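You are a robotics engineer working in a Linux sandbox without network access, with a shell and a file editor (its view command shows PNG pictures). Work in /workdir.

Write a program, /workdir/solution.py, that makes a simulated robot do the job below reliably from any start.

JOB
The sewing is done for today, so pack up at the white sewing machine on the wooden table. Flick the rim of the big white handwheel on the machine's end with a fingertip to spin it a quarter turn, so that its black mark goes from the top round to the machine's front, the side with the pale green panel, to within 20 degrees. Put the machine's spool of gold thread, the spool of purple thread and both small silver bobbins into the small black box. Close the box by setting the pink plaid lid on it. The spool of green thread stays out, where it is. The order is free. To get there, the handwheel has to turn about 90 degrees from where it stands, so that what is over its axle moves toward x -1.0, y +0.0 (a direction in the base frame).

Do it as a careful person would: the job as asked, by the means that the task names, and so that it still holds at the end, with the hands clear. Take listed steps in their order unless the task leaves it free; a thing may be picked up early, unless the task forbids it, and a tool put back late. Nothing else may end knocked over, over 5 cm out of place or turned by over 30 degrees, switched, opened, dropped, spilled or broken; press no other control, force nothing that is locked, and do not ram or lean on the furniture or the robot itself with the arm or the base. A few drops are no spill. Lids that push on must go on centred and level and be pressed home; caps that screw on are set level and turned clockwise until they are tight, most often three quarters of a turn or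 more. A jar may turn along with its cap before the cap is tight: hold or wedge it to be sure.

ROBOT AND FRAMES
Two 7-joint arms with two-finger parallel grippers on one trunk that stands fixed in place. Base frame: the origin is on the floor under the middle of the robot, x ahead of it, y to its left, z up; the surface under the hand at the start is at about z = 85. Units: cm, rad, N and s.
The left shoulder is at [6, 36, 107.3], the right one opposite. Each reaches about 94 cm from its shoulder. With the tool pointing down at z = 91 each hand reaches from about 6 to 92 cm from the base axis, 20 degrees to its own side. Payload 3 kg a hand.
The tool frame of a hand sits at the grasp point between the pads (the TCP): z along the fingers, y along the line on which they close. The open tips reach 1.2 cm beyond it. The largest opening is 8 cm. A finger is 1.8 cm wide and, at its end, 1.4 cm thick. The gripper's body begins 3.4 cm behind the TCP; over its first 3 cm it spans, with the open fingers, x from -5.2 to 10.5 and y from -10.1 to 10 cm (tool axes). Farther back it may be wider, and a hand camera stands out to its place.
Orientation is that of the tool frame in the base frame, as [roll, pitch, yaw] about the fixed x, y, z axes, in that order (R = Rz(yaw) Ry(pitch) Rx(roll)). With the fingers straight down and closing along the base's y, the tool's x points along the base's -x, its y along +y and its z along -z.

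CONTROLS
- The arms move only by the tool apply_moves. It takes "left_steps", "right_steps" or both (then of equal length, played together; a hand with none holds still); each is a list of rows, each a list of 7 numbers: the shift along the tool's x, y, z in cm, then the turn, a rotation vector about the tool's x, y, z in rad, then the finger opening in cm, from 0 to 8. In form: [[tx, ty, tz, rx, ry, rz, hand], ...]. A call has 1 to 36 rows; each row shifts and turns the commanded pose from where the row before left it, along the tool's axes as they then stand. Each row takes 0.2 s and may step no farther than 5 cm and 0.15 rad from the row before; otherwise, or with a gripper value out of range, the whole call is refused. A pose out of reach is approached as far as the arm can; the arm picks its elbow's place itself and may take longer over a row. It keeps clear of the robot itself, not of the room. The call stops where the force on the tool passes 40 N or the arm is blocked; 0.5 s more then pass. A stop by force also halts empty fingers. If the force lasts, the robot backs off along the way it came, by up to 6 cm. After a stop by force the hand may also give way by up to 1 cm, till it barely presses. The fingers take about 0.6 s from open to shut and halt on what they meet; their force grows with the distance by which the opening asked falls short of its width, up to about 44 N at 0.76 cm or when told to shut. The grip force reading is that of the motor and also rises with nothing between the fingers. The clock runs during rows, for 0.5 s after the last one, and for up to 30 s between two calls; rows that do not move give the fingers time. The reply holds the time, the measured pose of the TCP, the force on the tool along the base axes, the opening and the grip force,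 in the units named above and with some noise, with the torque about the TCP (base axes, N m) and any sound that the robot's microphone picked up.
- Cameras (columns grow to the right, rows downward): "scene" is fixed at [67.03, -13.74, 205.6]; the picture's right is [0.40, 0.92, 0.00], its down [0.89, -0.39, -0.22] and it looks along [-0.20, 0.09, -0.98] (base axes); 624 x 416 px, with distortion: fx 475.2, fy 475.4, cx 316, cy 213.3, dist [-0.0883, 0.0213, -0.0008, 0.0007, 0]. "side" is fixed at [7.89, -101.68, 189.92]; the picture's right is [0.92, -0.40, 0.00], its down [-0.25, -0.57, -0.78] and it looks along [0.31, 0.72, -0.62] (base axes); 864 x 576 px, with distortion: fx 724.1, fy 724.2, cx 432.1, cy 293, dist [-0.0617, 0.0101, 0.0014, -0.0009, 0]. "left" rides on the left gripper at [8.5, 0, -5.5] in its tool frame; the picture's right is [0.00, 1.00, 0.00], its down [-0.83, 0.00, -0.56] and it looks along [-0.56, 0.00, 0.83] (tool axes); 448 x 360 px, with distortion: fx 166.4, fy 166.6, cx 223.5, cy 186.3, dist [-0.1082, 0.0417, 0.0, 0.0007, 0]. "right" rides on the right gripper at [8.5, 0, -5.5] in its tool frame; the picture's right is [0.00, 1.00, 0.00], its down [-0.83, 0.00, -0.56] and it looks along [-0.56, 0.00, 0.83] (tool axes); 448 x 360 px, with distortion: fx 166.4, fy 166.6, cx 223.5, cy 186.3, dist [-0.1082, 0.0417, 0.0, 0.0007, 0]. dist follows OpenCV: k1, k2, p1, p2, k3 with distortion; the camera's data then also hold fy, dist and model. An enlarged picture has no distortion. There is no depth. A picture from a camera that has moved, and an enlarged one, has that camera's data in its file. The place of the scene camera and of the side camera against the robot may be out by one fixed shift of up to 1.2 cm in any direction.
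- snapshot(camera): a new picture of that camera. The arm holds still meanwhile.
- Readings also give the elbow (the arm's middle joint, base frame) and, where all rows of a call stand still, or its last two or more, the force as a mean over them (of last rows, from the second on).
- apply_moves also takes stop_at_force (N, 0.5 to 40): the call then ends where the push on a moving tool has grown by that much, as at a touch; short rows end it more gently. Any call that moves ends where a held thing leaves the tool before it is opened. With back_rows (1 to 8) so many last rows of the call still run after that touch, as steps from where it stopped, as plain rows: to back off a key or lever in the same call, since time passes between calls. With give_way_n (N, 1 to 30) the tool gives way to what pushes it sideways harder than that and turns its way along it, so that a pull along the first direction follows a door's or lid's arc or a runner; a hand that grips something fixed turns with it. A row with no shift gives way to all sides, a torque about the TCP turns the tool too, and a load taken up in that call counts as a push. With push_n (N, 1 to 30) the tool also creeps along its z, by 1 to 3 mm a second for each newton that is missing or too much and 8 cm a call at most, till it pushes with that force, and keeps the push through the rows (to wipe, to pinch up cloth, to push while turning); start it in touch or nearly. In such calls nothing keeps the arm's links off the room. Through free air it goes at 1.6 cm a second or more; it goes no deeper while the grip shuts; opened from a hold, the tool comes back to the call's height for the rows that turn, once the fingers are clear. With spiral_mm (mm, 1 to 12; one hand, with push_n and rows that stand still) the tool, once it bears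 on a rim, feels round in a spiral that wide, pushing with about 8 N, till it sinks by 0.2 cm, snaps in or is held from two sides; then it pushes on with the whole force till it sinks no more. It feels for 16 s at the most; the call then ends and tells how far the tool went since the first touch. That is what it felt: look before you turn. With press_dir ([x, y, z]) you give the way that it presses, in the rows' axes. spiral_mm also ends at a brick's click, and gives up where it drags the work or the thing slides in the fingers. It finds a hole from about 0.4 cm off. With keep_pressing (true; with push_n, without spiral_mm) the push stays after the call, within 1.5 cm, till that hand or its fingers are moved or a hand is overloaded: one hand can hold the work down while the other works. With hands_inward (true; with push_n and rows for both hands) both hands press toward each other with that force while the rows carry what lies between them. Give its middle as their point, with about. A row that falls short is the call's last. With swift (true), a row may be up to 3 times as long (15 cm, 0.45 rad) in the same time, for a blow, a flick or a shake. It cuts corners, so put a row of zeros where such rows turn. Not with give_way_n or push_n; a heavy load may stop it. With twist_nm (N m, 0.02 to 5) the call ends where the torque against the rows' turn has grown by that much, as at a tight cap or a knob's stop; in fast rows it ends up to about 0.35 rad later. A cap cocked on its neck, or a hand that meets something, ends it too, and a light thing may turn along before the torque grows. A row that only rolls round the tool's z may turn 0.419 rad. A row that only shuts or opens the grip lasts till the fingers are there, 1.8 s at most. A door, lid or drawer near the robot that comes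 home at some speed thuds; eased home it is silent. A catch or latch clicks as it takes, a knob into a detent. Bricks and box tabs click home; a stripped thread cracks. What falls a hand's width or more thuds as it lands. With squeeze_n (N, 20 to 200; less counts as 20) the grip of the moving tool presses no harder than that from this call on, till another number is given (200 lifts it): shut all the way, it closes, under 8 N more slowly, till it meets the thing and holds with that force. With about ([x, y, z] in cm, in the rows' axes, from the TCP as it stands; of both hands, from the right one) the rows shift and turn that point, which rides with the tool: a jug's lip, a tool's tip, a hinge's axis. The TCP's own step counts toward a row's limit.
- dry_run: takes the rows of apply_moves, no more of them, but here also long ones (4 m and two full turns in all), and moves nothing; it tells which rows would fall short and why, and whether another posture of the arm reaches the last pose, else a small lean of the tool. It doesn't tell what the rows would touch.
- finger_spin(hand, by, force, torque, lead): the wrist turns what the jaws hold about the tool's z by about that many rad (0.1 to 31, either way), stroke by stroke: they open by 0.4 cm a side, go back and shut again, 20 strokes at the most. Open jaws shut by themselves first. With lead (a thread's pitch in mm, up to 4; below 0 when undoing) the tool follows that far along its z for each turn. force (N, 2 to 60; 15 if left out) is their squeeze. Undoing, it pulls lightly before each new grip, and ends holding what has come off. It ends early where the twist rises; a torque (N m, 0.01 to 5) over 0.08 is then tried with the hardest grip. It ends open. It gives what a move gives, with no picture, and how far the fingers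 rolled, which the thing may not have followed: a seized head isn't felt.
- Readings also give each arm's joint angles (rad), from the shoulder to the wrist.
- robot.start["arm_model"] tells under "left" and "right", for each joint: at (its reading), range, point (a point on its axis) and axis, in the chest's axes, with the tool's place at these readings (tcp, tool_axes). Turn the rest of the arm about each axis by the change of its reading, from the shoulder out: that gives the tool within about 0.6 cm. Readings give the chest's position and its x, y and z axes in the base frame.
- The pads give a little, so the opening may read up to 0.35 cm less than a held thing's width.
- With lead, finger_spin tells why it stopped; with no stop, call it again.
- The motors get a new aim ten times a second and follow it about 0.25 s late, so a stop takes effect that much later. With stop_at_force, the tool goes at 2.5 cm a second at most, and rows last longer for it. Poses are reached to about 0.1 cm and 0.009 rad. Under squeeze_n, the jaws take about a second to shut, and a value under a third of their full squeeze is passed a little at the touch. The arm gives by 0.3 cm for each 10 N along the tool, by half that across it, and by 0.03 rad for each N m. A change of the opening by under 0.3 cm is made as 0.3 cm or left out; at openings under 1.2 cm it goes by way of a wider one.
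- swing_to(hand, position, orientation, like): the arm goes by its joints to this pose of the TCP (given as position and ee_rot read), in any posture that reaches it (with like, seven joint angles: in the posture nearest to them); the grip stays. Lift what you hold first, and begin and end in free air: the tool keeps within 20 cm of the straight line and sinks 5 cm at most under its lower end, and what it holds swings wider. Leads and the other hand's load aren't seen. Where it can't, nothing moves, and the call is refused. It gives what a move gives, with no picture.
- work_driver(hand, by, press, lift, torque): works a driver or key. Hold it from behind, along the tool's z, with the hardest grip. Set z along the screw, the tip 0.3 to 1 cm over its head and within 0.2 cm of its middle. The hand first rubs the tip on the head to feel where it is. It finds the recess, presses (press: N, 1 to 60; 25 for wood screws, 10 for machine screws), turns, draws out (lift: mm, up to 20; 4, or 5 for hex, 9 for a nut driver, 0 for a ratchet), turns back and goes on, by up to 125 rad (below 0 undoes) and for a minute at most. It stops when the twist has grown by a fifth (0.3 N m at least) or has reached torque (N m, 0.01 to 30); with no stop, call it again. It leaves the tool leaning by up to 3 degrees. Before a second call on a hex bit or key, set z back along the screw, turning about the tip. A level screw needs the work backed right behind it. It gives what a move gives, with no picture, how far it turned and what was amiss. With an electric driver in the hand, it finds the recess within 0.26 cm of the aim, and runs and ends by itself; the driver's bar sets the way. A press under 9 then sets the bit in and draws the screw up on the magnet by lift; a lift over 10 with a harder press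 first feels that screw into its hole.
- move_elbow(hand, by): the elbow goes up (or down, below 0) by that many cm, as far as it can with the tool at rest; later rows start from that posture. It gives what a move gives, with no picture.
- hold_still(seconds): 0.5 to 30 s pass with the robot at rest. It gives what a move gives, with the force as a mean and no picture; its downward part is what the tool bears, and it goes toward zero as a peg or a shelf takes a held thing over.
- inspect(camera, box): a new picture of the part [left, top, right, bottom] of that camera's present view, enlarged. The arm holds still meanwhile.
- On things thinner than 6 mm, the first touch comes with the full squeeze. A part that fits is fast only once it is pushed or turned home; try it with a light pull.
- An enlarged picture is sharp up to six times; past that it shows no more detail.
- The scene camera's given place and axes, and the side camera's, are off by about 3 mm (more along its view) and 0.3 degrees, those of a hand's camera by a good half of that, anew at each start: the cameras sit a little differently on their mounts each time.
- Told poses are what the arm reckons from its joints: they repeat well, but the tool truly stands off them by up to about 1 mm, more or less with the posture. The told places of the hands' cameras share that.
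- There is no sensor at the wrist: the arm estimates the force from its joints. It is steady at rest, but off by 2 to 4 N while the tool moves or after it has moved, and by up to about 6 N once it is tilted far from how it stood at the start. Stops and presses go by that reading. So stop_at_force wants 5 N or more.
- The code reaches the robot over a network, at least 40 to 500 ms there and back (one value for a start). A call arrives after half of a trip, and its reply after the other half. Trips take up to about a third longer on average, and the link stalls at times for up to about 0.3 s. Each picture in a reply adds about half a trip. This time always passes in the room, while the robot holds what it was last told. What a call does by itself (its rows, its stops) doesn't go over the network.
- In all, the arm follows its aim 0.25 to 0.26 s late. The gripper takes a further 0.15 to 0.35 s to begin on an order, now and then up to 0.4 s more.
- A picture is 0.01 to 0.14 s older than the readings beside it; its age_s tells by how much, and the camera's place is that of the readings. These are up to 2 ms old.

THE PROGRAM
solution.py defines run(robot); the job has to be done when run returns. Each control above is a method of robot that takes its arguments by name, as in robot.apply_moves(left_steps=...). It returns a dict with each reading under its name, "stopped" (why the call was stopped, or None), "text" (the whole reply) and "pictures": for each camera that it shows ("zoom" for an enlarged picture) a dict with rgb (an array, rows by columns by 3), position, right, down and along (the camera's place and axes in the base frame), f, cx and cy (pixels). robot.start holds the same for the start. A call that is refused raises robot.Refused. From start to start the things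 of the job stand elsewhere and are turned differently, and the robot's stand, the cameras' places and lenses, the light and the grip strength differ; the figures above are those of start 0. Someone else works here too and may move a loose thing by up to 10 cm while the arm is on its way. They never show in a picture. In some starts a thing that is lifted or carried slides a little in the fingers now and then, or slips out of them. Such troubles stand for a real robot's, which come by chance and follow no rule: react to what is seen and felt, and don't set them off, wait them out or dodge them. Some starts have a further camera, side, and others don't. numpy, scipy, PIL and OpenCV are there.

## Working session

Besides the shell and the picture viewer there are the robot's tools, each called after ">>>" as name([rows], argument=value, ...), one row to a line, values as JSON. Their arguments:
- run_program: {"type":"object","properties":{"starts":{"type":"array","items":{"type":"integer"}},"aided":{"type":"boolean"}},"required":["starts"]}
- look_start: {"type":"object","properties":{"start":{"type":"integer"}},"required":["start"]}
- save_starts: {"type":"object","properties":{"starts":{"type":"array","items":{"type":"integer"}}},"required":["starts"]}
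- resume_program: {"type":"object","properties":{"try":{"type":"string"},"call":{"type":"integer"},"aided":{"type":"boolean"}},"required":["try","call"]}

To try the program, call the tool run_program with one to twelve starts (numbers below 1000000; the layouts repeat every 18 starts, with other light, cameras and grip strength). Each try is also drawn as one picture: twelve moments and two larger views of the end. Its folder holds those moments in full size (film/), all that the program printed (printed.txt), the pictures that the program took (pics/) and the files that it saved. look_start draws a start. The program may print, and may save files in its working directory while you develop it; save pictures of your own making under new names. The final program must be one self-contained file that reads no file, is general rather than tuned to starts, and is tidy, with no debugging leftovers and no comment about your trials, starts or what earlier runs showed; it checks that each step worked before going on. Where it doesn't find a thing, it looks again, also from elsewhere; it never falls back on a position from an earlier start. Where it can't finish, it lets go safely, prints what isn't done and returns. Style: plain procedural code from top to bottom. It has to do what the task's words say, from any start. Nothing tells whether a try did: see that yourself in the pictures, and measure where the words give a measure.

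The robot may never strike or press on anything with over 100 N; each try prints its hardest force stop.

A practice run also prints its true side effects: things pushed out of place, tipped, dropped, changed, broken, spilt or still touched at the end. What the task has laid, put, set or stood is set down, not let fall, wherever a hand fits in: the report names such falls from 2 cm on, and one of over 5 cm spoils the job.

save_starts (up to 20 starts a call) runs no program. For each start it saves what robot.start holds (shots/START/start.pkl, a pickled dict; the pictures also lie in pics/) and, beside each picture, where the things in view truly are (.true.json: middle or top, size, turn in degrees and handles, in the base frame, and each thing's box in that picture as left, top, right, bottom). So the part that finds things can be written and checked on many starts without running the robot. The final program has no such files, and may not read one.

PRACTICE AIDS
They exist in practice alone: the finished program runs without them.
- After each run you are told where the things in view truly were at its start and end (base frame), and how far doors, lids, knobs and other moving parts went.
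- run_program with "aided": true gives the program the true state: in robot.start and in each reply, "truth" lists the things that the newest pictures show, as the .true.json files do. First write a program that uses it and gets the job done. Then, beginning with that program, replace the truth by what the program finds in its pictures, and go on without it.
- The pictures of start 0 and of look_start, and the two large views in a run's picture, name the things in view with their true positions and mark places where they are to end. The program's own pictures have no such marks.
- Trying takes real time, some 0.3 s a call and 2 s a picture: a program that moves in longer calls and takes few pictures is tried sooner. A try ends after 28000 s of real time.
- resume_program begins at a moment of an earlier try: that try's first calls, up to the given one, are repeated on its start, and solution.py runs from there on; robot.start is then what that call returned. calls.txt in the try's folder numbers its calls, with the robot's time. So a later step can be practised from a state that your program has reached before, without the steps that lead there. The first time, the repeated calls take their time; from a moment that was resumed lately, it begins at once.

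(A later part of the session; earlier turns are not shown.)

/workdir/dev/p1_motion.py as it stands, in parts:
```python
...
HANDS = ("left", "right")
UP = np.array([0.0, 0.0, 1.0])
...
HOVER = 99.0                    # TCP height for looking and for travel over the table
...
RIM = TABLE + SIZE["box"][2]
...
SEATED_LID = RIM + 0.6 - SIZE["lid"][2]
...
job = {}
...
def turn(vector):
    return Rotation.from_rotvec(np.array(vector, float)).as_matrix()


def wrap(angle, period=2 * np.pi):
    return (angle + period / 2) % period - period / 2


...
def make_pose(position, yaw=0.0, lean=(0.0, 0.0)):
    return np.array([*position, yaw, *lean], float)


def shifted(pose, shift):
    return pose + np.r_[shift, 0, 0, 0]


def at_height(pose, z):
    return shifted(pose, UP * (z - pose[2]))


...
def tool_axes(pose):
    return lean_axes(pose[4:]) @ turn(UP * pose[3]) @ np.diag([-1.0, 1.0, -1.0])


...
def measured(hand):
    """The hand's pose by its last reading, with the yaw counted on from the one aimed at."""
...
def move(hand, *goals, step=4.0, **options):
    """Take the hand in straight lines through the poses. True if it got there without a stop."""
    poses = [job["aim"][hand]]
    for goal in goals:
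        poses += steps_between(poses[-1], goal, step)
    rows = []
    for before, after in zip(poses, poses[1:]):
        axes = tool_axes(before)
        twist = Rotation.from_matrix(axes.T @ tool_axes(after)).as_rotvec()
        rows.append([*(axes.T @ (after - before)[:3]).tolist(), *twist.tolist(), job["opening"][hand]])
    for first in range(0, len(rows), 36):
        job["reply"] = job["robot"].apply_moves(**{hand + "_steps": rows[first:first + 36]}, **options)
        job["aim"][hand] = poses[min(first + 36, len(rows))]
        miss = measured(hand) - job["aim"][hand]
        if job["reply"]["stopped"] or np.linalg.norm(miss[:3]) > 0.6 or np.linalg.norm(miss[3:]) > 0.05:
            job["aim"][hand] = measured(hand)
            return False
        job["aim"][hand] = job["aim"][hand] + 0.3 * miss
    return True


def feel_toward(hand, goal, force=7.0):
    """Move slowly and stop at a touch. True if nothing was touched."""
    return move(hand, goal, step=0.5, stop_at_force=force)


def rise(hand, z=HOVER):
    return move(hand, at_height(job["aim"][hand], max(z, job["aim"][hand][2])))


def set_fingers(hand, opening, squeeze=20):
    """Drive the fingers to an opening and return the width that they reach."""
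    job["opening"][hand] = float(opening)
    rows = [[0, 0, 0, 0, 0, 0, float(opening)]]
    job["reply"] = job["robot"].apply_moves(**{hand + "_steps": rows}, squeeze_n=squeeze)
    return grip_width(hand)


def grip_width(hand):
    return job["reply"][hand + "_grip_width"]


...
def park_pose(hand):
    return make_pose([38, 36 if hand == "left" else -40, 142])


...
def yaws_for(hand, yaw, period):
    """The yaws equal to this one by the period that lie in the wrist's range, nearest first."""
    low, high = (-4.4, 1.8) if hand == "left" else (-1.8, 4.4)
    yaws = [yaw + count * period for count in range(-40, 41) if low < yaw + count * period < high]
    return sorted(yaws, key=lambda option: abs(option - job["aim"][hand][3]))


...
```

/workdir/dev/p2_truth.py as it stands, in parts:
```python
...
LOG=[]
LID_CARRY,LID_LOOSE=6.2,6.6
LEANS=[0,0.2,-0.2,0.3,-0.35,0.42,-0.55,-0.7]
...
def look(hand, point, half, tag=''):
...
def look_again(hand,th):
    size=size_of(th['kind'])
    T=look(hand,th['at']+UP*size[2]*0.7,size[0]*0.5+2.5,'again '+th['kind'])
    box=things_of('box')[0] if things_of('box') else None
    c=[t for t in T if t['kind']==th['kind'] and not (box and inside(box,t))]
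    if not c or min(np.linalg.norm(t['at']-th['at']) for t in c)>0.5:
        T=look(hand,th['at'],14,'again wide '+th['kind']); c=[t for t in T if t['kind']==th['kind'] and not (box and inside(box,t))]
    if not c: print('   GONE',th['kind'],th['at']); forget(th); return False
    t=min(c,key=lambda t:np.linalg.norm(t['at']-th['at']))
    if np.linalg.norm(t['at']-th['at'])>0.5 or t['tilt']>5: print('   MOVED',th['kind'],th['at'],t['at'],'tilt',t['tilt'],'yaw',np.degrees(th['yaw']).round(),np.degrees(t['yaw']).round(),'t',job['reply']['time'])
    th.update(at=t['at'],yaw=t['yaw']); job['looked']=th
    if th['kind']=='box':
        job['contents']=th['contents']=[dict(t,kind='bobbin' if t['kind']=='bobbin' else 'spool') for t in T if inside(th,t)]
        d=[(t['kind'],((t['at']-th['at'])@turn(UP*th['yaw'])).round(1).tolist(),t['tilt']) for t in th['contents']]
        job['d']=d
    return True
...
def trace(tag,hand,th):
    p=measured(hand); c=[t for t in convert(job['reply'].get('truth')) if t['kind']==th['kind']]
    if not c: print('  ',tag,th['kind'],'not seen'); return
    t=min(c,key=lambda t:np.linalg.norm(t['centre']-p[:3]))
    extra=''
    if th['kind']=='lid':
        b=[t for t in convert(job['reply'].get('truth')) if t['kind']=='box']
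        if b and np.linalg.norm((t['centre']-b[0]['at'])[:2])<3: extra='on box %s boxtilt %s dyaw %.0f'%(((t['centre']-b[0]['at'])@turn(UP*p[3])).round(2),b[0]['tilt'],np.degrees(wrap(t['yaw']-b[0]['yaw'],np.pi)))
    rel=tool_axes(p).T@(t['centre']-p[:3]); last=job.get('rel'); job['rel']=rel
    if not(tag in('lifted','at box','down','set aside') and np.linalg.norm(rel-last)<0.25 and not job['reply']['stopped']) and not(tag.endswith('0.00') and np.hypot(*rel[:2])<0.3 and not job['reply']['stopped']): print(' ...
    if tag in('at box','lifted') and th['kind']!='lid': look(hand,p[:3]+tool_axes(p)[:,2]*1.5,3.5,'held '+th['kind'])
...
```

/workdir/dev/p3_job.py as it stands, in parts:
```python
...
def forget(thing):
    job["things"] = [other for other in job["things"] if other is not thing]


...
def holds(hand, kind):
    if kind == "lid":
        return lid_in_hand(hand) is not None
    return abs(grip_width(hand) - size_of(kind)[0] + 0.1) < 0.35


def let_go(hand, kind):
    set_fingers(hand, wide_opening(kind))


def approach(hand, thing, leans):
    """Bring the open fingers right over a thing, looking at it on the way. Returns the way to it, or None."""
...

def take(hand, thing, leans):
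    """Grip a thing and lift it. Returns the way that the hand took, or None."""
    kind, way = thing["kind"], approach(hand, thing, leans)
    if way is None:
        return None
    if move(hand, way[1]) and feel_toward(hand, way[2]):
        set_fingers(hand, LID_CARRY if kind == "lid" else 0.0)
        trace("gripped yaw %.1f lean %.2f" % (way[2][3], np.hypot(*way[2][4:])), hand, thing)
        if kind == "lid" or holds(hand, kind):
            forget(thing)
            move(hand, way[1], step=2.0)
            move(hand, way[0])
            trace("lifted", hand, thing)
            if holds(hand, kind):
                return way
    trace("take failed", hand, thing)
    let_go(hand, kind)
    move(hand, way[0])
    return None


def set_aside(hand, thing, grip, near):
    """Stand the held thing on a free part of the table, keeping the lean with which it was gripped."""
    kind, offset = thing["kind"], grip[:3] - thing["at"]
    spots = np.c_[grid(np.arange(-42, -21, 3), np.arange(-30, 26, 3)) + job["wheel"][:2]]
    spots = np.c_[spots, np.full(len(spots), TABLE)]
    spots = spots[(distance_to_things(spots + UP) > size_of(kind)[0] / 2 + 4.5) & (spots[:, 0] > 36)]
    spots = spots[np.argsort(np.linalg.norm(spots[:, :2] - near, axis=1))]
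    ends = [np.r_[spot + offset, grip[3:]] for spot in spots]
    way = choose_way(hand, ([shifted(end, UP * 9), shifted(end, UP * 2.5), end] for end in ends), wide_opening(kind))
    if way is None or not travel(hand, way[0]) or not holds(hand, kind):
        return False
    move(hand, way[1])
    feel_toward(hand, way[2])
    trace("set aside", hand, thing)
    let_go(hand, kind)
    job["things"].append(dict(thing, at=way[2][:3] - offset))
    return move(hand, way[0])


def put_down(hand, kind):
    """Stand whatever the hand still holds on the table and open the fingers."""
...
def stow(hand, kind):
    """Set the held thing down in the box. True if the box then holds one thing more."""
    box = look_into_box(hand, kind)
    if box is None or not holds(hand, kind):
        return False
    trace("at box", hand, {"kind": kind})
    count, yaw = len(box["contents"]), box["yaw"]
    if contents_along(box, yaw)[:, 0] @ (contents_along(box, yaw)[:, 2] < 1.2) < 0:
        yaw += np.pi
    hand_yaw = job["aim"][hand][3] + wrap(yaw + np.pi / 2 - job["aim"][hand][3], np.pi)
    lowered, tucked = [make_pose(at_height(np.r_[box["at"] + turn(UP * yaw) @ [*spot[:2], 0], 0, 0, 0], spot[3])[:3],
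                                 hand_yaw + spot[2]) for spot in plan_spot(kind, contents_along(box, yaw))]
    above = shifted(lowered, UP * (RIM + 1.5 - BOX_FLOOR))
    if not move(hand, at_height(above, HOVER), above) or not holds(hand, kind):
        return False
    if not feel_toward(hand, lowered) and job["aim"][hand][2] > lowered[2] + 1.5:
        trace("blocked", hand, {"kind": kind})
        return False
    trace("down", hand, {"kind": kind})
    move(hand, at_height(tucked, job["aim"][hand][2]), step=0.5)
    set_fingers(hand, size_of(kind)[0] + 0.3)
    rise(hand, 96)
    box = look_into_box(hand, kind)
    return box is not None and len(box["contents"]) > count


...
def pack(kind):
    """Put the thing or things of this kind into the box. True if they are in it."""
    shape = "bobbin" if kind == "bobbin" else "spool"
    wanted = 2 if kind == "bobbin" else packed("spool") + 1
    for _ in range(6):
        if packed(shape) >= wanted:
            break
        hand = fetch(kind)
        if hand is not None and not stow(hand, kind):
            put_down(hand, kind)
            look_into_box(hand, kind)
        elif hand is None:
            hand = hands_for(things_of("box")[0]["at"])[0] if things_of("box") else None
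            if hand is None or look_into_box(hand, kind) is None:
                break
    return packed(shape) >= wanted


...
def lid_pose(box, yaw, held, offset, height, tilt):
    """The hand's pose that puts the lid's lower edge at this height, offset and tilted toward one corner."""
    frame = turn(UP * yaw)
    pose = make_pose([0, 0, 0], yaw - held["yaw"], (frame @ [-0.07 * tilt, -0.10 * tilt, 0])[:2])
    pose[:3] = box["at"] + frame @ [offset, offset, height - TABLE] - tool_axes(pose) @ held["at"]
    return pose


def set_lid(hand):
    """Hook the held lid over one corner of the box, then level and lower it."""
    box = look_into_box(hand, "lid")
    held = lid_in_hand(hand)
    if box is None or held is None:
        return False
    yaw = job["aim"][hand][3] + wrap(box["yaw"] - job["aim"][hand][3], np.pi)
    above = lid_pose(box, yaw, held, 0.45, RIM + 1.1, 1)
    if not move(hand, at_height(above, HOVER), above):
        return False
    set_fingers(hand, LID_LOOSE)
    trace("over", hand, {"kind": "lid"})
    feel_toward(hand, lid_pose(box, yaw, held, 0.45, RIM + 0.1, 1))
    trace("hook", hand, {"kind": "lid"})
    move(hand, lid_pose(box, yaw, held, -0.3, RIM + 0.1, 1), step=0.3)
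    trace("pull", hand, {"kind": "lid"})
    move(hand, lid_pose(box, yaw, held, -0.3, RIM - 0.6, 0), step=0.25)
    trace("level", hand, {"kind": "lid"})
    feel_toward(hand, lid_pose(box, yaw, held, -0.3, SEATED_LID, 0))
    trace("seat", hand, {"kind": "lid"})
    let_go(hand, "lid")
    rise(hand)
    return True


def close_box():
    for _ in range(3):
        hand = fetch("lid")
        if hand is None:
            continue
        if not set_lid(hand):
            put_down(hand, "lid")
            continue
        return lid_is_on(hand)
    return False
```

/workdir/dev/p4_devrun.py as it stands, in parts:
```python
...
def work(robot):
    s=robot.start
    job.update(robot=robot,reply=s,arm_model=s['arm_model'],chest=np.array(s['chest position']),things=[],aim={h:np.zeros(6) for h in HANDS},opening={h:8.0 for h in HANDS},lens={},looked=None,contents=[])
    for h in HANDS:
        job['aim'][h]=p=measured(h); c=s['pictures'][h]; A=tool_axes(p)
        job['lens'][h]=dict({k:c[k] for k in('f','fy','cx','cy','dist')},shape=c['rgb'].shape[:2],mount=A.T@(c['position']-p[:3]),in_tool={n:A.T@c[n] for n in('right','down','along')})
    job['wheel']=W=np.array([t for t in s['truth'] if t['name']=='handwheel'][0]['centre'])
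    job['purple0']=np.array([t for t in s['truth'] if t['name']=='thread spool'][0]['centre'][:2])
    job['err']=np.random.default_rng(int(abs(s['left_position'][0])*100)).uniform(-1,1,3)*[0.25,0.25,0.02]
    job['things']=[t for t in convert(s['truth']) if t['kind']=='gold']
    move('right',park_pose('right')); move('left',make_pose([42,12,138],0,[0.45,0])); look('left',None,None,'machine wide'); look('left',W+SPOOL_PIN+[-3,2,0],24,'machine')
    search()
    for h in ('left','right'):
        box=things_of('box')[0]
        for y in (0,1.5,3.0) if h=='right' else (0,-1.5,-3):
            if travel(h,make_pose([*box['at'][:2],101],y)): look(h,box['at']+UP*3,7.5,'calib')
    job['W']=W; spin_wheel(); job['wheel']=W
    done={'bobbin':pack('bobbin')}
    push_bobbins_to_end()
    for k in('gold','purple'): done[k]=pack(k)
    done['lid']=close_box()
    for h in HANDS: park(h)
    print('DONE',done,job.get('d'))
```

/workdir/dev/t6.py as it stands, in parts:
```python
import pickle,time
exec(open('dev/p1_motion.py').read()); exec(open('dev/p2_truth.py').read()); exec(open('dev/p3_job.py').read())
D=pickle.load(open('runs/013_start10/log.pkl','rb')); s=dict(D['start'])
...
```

View /workdir/v/a.png

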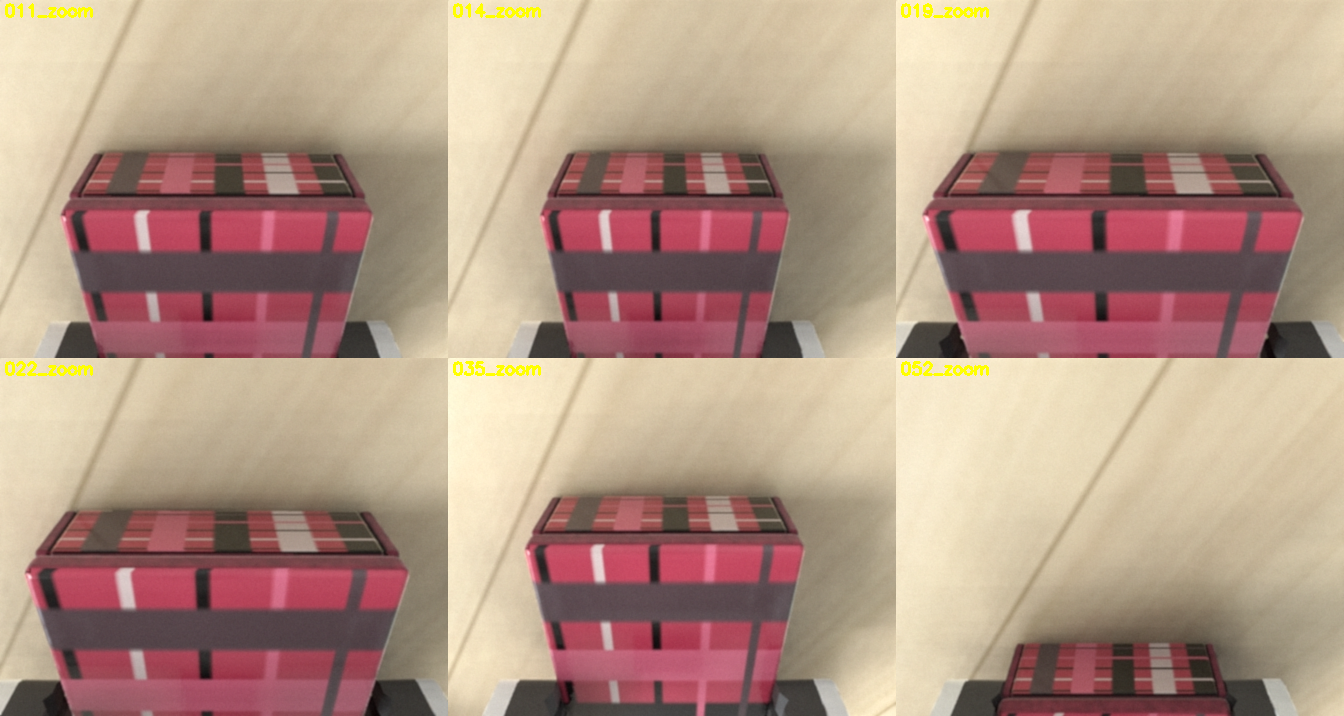

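```bash
cd /workdir && cat > dev/e8.py <<'EOF'

def run(robot):
    s=robot.start
    job.update(robot=robot,reply=s,arm_model=s['arm_model'],chest=np.array(s['chest position']),things=[],aim={h:np.zeros(6) for h in HANDS},opening={h:8.0 for h in HANDS},lens={})
    for h in HANDS: job['aim'][h]=measured(h)
    h='left'; move('right',park_pose('right')); rng=np.random.default_rng(int(s['left_position'][0]*100))
    def get(n): 
        c=[t for t in job['reply']['truth'] if n in t['name']]
        if not c: c=[t for t in robot.snapshot(camera=h)['truth'] if n in t['name']]
        return c[0]
    def st(tag):
        r=job['reply']; t=get('lid'); b=get('black'); p=measured(h); out.append('%s %s/%d%s'%(tag,((np.array(t['centre'])-b['centre']-UP*2)@turn(UP*p[3])).round(1),t['tilt'],'S' if r['stopped'] else ''))
    def light(op):
        set_fingers(h,7.05); set_fingers(h,op); a=(grip_width(h),'S' if job['reply']['stopped'] else '')
        job['reply']=robot.apply_moves(left_steps=[[0,0,0,0,0,0,op]]*6); return '%.2f%s>%.2f'%(*a,grip_width(h))
    L=get('lid'); home=np.array(L['centre']); hy=yaws_for(h,np.radians(L['yaw']),np.pi)[0]
    for k,op in enumerate((6.65,6.7,6.6,6.65,6.7,6.6,6.65,6.7)):
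        out=[]
        g=make_pose([*L['centre'][:2],L['centre'][2]+1.1],yaws_for(h,np.radians(L['yaw']),np.pi)[0])
        move(h,at_height(g,max(97,job['aim'][h][2])),shifted(g,UP*4)); L=get('lid')
        g=make_pose([*L['centre'][:2],L['centre'][2]+1.1],yaws_for(h,np.radians(L['yaw']),np.pi)[0]); move(h,shifted(g,UP*4),g)
        if L['centre'][2]>88:
            light(6.68); move(h,at_height(g,94)); g=make_pose(home+UP*1.15,hy); move(h,at_height(g,95),g); set_fingers(h,8); L=get('lid')
            if np.linalg.norm(home-L['centre'])>1 or L['tilt']>5: print('return failed',L['centre'],L['tilt']); continue
            move(h,shifted(g,UP*3)); g=make_pose([*L['centre'][:2],87.3],yaws_for(h,np.radians(L['yaw']),np.pi)[0]); move(h,g)
        w=light(op); move(h,at_height(g,99))
        B=get('black'); box=dict(at=np.array([*B['centre'][:2],85]),yaw=np.radians(B['yaw'])); yaw=yaws_for(h,box['yaw'],np.pi)[0]
        move(h,make_pose([*box['at'][:2],99],yaw)); p=measured(h); L=get('lid')
        if L['centre'][2]<95: print(op,w,'LOST',L['centre'],L['tilt']); set_fingers(h,8); continue
        e=rng.uniform(-1,1,3)*[0.15,0.15,0.015]
        held=dict(at=tool_axes(p).T@(np.array(L['centre'])-UP*1.2-p[:3])+[e[0],e[1],0],yaw=wrap(np.radians(L['yaw'])-p[3],np.pi)+e[2])
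        move(h,lid_pose(box,yaw,held,0.4,RIM+1.2,1)); st('over')
        move(h,lid_pose(box,yaw,held,0.4,RIM,1),step=0.4)
        move(h,lid_pose(box,yaw,held,-0.3,RIM,1),step=0.25); st('pull')
        move(h,lid_pose(box,yaw,held,-0.35,RIM-0.2,0.15),lid_pose(box,yaw,held,-0.35,RIM-0.6,0),step=0.15); st('lev')
        feel_toward(h,lid_pose(box,yaw,held,-0.3,SEATED_LID,0)); st('seat'); w2=grip_width(h)
        set_fingers(h,8); st('open'); rise(h,96); L=get('lid')
        print(op,w,w2,held['at'].round(1)[2],e.round(2),' '.join(out))
        if L['tilt']>2: return
EOF
cat dev/p1_motion.py dev/p3_job.py dev/e8.py > solution.py
```

```text
(no output)
```

>>> run_program(starts=[0,2,7], aided=true)

```text
start 0: the program ran to its end; ended at 87 s after 51 calls; force stops 1, the hardest at 40 N; side effects: none; picture: runs/018_start0/film.png
truly, at the start (base frame, cm): handwheel middle [79.0, 1.9, 109.0], turned to -0.0 degrees (shut 0.0, open 360.0); bobbin middle [65.6, 31.3, 85.6], turned 40.0 degrees; black pin box middle [35.5, -3.4, 87.6], turned 7.0 degrees; bobbin middle [51.9, 14.0, 85.6], turned 64.0 degrees; gold topstitching thread middle [81.5, 10.0, 116.6], turned -90.0 degrees; thread spool middle [49.5, -40.4, 87.1], turned 118.0 degrees; plaid box lid middle [42.1, 10.9, 86.2], turned 122.0 degrees
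truly, at the end (base frame, cm): handwheel middle [79.0, 1.9, 109.0], turned to -0.0 degrees (shut 0.0, open 360.0); bobbin middle [65.6, 31.3, 85.6], turned 40.0 degrees; black pin box middle [42.4, -10.9, 87.6], turned 7.0 degrees; bobbin middle [51.9, 14.0, 85.6], turned 64.0 degrees; gold topstitching thread middle [81.5, 10.0, 116.6], turned -90.0 degrees; thread spool middle [49.5, -40.4, 87.1], turned 118.0 degrees; plaid box lid middle [42.3, -9.8, 90.3], turned -173.0 degrees; thread spool middle [45.0, -30.0, 87.1], turned -90.0 degrees; felt pressing board middle [75.0, -17.0, 85.8], turned -90.0 degrees; linen square middle [75.3, -17.3, 86.7], its own corners [[60.5, -2.8, 86.7], [60.1, -29.0, 87.4], [88.4, -30.5, 86.7], [89.1, -4.4, 87.1]], 100% lying open; stitch dial middle [68.5, 11.7, 107.2], turned to -40.0 degrees (shut -40.0, open 40.0); sewing machine power key middle [69.3, 14.5, 92.5], slid to -0.0 (shut 0.0, open 0.2)
truly, parts that move: handwheel turns from 0 (shut) to 360 (open) degrees: -0 at the start, -0 to -0 on the way, -0 at the end; sewing machine power key slides from 0 (shut) to 2 (open) mm: -0 at the start, -0 to -0 on the way, -0 at the end; stitch dial turns from -40 (shut) to 40 (open) degrees: -40 at the start, -40 to -40 on the way, -40 at the end; presser foot lever turns from 0 (shut) to 45 (open) degrees: 0 at the start, 0 to 0 on the way, 0 at the end; presser foot slides from 0 (shut) to 10 (open) mm: 0 at the start, 0 to 0 on the way, 0 at the end
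6.65 6.56>6.58 6.58 2.4 [-0.13 -0.11 -0.01] over [-4.   5.3  3. ]/7 pull [-6.8  7.   1.6]/7 lev [-6.9  7.   0.9]/0 seat [-6.9  7.  -0.4]/0 open [-6.9  7.  -3.4]/0
6.7 6.74>6.78 6.74 2.4 [-0.    0.13 -0.01] over [0.4 0.3 3.1]/7 pull [0.  0.1 1.8]/7 lev [-0.  -0.1  1.2]/0 seat [0. 0. 0.]/0 open [0. 0. 0.]/0
6.6 6.58>6.58 6.35 2.4 [0.04 0.09 0.01] over [0.6 0.4 3. ]/7 pull [0.1 0.2 1.8]/7 lev [-0.1  0.2  1.5]/6 seat [-0.   0.6  1.2]/13S open [0.  1.1 0.7]/20

start 2: the program ran to its end; ended at 164 s after 113 calls; force stops 4, the hardest at 40 N; side effects: pin box was pushed out of place; pin box lid is still touched; picture: runs/018_start2/film.png
truly, at the start (base frame, cm): handwheel middle [79.0, 1.9, 109.0], turned to -0.0 degrees (shut 0.0, open 360.0); bobbin middle [65.1, 6.5, 85.6], turned -62.0 degrees; black pin box middle [32.8, -3.1, 87.6], turned 178.0 degrees; bobbin middle [37.7, 24.6, 85.6], turned -3.0 degrees; gold topstitching thread middle [81.5, 10.0, 116.6], turned -90.0 degrees; thread spool middle [31.1, -16.7, 87.1], turned 19.0 degrees; plaid box lid middle [38.5, 7.5, 86.2], turned -81.0 degrees; stitch dial middle [68.5, 11.7, 107.2], turned to -40.0 degrees (shut -40.0, open 40.0)
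truly, at the end (base frame, cm): handwheel middle [79.0, 1.9, 109.0], turned to -0.0 degrees (shut 0.0, open 360.0); bobbin middle [65.1, 6.5, 85.6], turned -62.0 degrees; black pin box middle [39.3, 7.6, 87.6], turned 99.0 degrees; bobbin middle [37.7, 24.6, 85.6], turned -3.0 degrees; gold topstitching thread middle [81.5, 10.0, 116.6], turned -90.0 degrees; thread spool middle [31.1, -16.7, 87.1], turned 19.0 degrees; plaid box lid middle [39.3, 7.5, 89.6], turned -81.0 degrees; denim offcut middle [53.0, 36.0, 85.1], its own corners [[45.6, 41.5, 85.1], [46.4, 29.5, 85.1], [60.4, 30.5, 85.1], [59.6, 42.5, 85.1]], 100% lying open; stitch dial middle [68.5, 11.7, 107.2], turned to -40.0 degrees (shut -40.0, open 40.0); thread spool middle [45.0, -30.0, 87.1], turned -90.0 degrees; sewing machine middle [77.9, 22.4, 102.2], turned -90.0 degrees; presser foot lever middle [72.0, 29.9, 103.2], turned to 0.0 degrees (shut 0.0, open 45.0); felt pressing board middle [75.0, -17.0, 85.8], turned -90.0 degrees; linen square middle [75.3, -17.3, 86.7], its own corners [[60.5, -2.8, 86.7], [60.1, -29.0, 87.4], [88.4, -30.5, 86.7], [89.1, -4.4, 87.1]], 100% lying open
truly, parts that move: handwheel turns from 0 (shut) to 360 (open) degrees: -0 at the start, -0 to -0 on the way, -0 at the end; stitch dial turns from -40 (shut) to 40 (open) degrees: -40 at the start, -40 to -40 on the way, -40 at the end; presser foot lever turns from 0 (shut) to 45 (open) degrees: 0 at the start, 0 to 0 on the way, 0 at the end
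6.65 6.61>6.61 LOST [46.7, 10.7, 86.2] 0
6.7 6.80>6.80 6.79 2.3 [ 0.15 -0.12  0.  ] over [0.7 0.7 3. ]/7 pull [-0.   0.1  1.7]/7 lev [-0.1 -0.1  1.2]/0 seat [0. 0. 0.]/0 open [0. 0. 0.]/0
6.6 6.68>6.70 6.64 2.3 [0.07 0.01 0.01] over [0.5 0.4 3. ]/7 pull [-0.   0.1  1.7]/7 lev [0.  0.  1.2]/0 seat [-0.1 -0.   0. ]/0 open [-0.1 -0.   0. ]/0
6.65 6.62S>6.79 6.79 2.4 [ 0.02 -0.08  0.01] over [0.6 0.6 3. ]/7 pull [0.  0.  1.9]/7 lev [ 0.  -0.1  1.3]/0 seat [0. 0. 0.]/0 open [0. 0. 0.]/0
6.7 6.80>6.80 6.8 2.2 [0.02 0.06 0.01] over [0.5 0.5 2.9]/7 pull [-0.   0.1  1.7]/7 lev [-0.1 -0.1  1.2]/1 seat [ 0.  -0.1  0. ]/0 open [ 0.  -0.1  0. ]/0
return failed [38.5, 7.4, 89.6] 0
return failed [38.7, 7.4, 89.6] 0
return failed [39.3, 7.5, 89.6] 0

start 7: the program ran to its end; ended at 118 s after 81 calls; force stops 0; side effects: none; picture: runs/018_start7/film.png
truly, at the start (base frame, cm): handwheel middle [84.0, 6.9, 109.0], turned to -0.0 degrees (shut 0.0, open 360.0); bobbin middle [54.8, 13.3, 85.6], turned -163.0 degrees; black pin box middle [40.0, -5.6, 87.6], turned -20.0 degrees; bobbin middle [69.5, 34.0, 85.6], turned -39.0 degrees; gold topstitching thread middle [86.5, 15.0, 116.6], turned -90.0 degrees; thread spool middle [52.0, -34.1, 87.1], turned -67.0 degrees; plaid box lid middle [38.8, 11.7, 86.2], turned -116.0 degrees
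truly, at the end (base frame, cm): handwheel middle [84.0, 6.9, 109.0], turned to -0.0 degrees (shut 0.0, open 360.0); bobbin middle [54.8, 13.3, 85.6], turned -163.0 degrees; black pin box middle [38.0, -7.2, 87.6], turned -19.0 degrees; bobbin middle [69.5, 34.0, 85.6], turned -39.0 degrees; gold topstitching thread middle [86.5, 15.0, 116.6], turned -90.0 degrees; thread spool middle [52.0, -34.1, 87.1], turned -67.0 degrees; plaid box lid middle [38.3, -6.3, 90.3], turned 160.0 degrees; thread spool middle [50.0, -25.0, 87.1], turned -90.0 degrees; felt pressing board middle [80.0, -12.0, 85.8], turned -90.0 degrees; linen square middle [80.3, -12.3, 86.7], its own corners [[65.5, 2.2, 86.7], [65.1, -24.0, 87.4], [93.4, -25.5, 86.7], [94.1, 0.6, 87.1]], 100% lying open; stitch dial middle [73.5, 16.7, 107.2], turned to -40.0 degrees (shut -40.0, open 40.0)
truly, parts that move: handwheel turns from 0 (shut) to 360 (open) degrees: -0 at the start, -0 to -0 on the way, -0 at the end; stitch dial turns from -40 (shut) to 40 (open) degrees: -40 at the start, -40 to -40 on the way, -40 at the end; presser foot lever turns from 0 (shut) to 45 (open) degrees: 0 at the start, 0 to 0 on the way, 0 at the end
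6.65 6.71>6.71 6.66 2.4 [-0.03  0.03 -0.01] over [0.5 0.5 3. ]/7 pull [0.1 0.1 1.7]/6S lev [-0.1 -0.   1.1]/0 seat [-0.1 -0.   0. ]/0 open [0. 0. 0.]/0
6.7 6.79>6.79 6.79 2.3 [-0.07 -0.    0.  ] over [0.4 0.6 3.1]/7 pull [0.  0.  1.8]/7 lev [-0.1 -0.   1.2]/0 seat [-0.1 -0.   0. ]/0 open [-0.1 -0.   0. ]/0
6.6 6.66>6.66 6.66 2.5 [0.03 0.13 0.  ] over [0.6 0.4 3.1]/7 pull [-0.   0.1  1.7]/7 lev [0.  0.  1.1]/0 seat [-0.   0.1  0. ]/0 open [-0.   0.1  0. ]/0
6.65 6.55>6.58 6.5 2.4 [-0.11 -0.05 -0.  ] over [0.4 0.6 2.9]/7 pull [-0.1  0.2  1.7]/7 lev [-0.1  0.3  1.4]/7 seat [0.1 0.4 1.1]/13S open [-0.   0.9  0.7]/20
```

```bash
cd /workdir && python3 - <<'EOF'
s=open('dev/p3_job.py').read()
i=s.index('def take('); j=s.index('def set_aside')
s=s[:i]+'''def close_fingers(hand, kind):
    """Close the fingers on a thing. The soft lid is only just touched, since it has to keep its width."""
    if kind != "lid":
        set_fingers(hand, 0.0)
        return holds(hand, kind)
    for _ in range(4):
        for opening in (7.1, LID_GRIP):
            set_fingers(hand, opening)
        job["reply"] = job["robot"].hold_still(seconds=1.0)
        print("   lid width", grip_width(hand))
        if grip_width(hand) > 6.65:
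            return True
    return False


def take(hand, thing, leans):
    """Grip a thing and lift it. Returns the way that the hand took, or None."""
    kind, way = thing["kind"], approach(hand, thing, leans)
    if way is None:
        return None
    if move(hand, way[1]) and feel_toward(hand, way[2]) and close_fingers(hand, kind):
        trace("gripped yaw %.1f lean %.2f" % (way[2][3], np.hypot(*way[2][4:])), hand, thing)
        forget(thing)
        move(hand, way[1], step=2.0)
        move(hand, way[0])
        trace("lifted", hand, thing)
        if holds(hand, kind):
            return way
    trace("take failed", hand, thing)
    let_go(hand, kind)
    move(hand, way[0])
    return None


'''+s[j:]
i=s.index('    above = lid_pose(box'); j=s.index('def close_box')
s=s[:i]+'''    above = lid_pose(box, yaw, held, 0.4, RIM + 1.4, 1)
    if not move(hand, at_height(above, HOVER), above) or not box_in_place(hand, box):
        return False
    trace("over", hand, {"kind": "lid"})
    for offset, height, tilt in ((0.4, RIM, 1), (-0.3, RIM, 1), (-0.35, RIM - 0.2, 0.15), (-0.35, RIM - 0.6, 0)):
        move(hand, lid_pose(box, yaw, held, offset, height, tilt), step=0.25)
    trace("level", hand, {"kind": "lid"})
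    seated = lid_pose(box, yaw, held, -0.3, SEATED_LID, 0)
    feel_toward(hand, seated)
    trace("seat", hand, {"kind": "lid"})
    if job["aim"][hand][2] > seated[2] + 0.7 or not box_in_place(hand, box):
        return False
    let_go(hand, "lid")
    rise(hand)
    return True


'''+s[j:]
s=s.replace('''    if not move(hand, at_height(above, HOVER), above) or not holds(hand, kind):
        return False''','''    if not (move(hand, at_height(above, HOVER), above) and holds(hand, kind) and box_in_place(hand, box)):
        return False''')
s=s.replace('''    trace("down", hand, {"kind": kind})
''','''    trace("down", hand, {"kind": kind})
    if not box_in_place(hand, box):
        return False
''')
s=s.replace('''        if hand is not None and not stow(hand, kind):
''','''        if hand is not None and not any(stow(hand, kind) for _ in range(2) if holds(hand, kind) and rise(hand)):
''')
s=s.replace('''        if not set_lid(hand):
            put_down(hand, "lid")
            continue''','''        if not any(set_lid(hand) for _ in range(2) if rise(hand)):
            put_down(hand, "lid")
            continue''')
open('dev/p3_job.py','w').write(s)
s=open('dev/p2_truth.py').read()
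s=s.replace('LID_CARRY,LID_LOOSE=6.2,6.6','LID_GRIP=6.7')
s+='''def box_in_place(hand,box):
    T=[t for t in look(hand,box['at']+UP*3,6.5,'box near') if t['kind']=='box']
    if not T: print('   box not listed'); return True
    ok=np.linalg.norm(T[0]['at']-box['at'])<1.5
    if not ok: print('   BOX MOVED',box['at'],T[0]['at'],'tcp',measured(hand)[:3].round(1))
    return ok
'''
s=s.replace("'t',job['reply']['time'])\n    th.update","'t',job['reply']['time'],'tcp z',measured(hand)[2].round())\n    th.update")
s=s.replace("if not(tag in('lifted','at box','down','set aside')","if not(tag in('lifted','at box','down','set aside','over','level')")
open('dev/p2_truth.py','w').write(s)
s=open('dev/p1_motion.py').read()
s=s.replace('''            job["aim"][hand] = measured(hand)
            return False''','''            job["aim"][hand] = measured(hand)
            if "stop_at_force" not in options: print("   MOVE FAILED", hand, job["reply"]["time"], miss.round(2), goals[-1].round(1), (job["reply"]["stopped"] or "")[:80])
            return False''')
open('dev/p1_motion.py','w').write(s)
s=open('dev/p4_devrun.py').read()
s=s.replace("[0.25,0.25,0.02]","[0.15,0.15,0.015]")
open('dev/p4_devrun.py','w').write(s)
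EOF
cat dev/p1_motion.py dev/p2_truth.py dev/p3_job.py dev/p4_devrun.py > solution.py; python3 -c "import solution"
```

```text
(no output)
```

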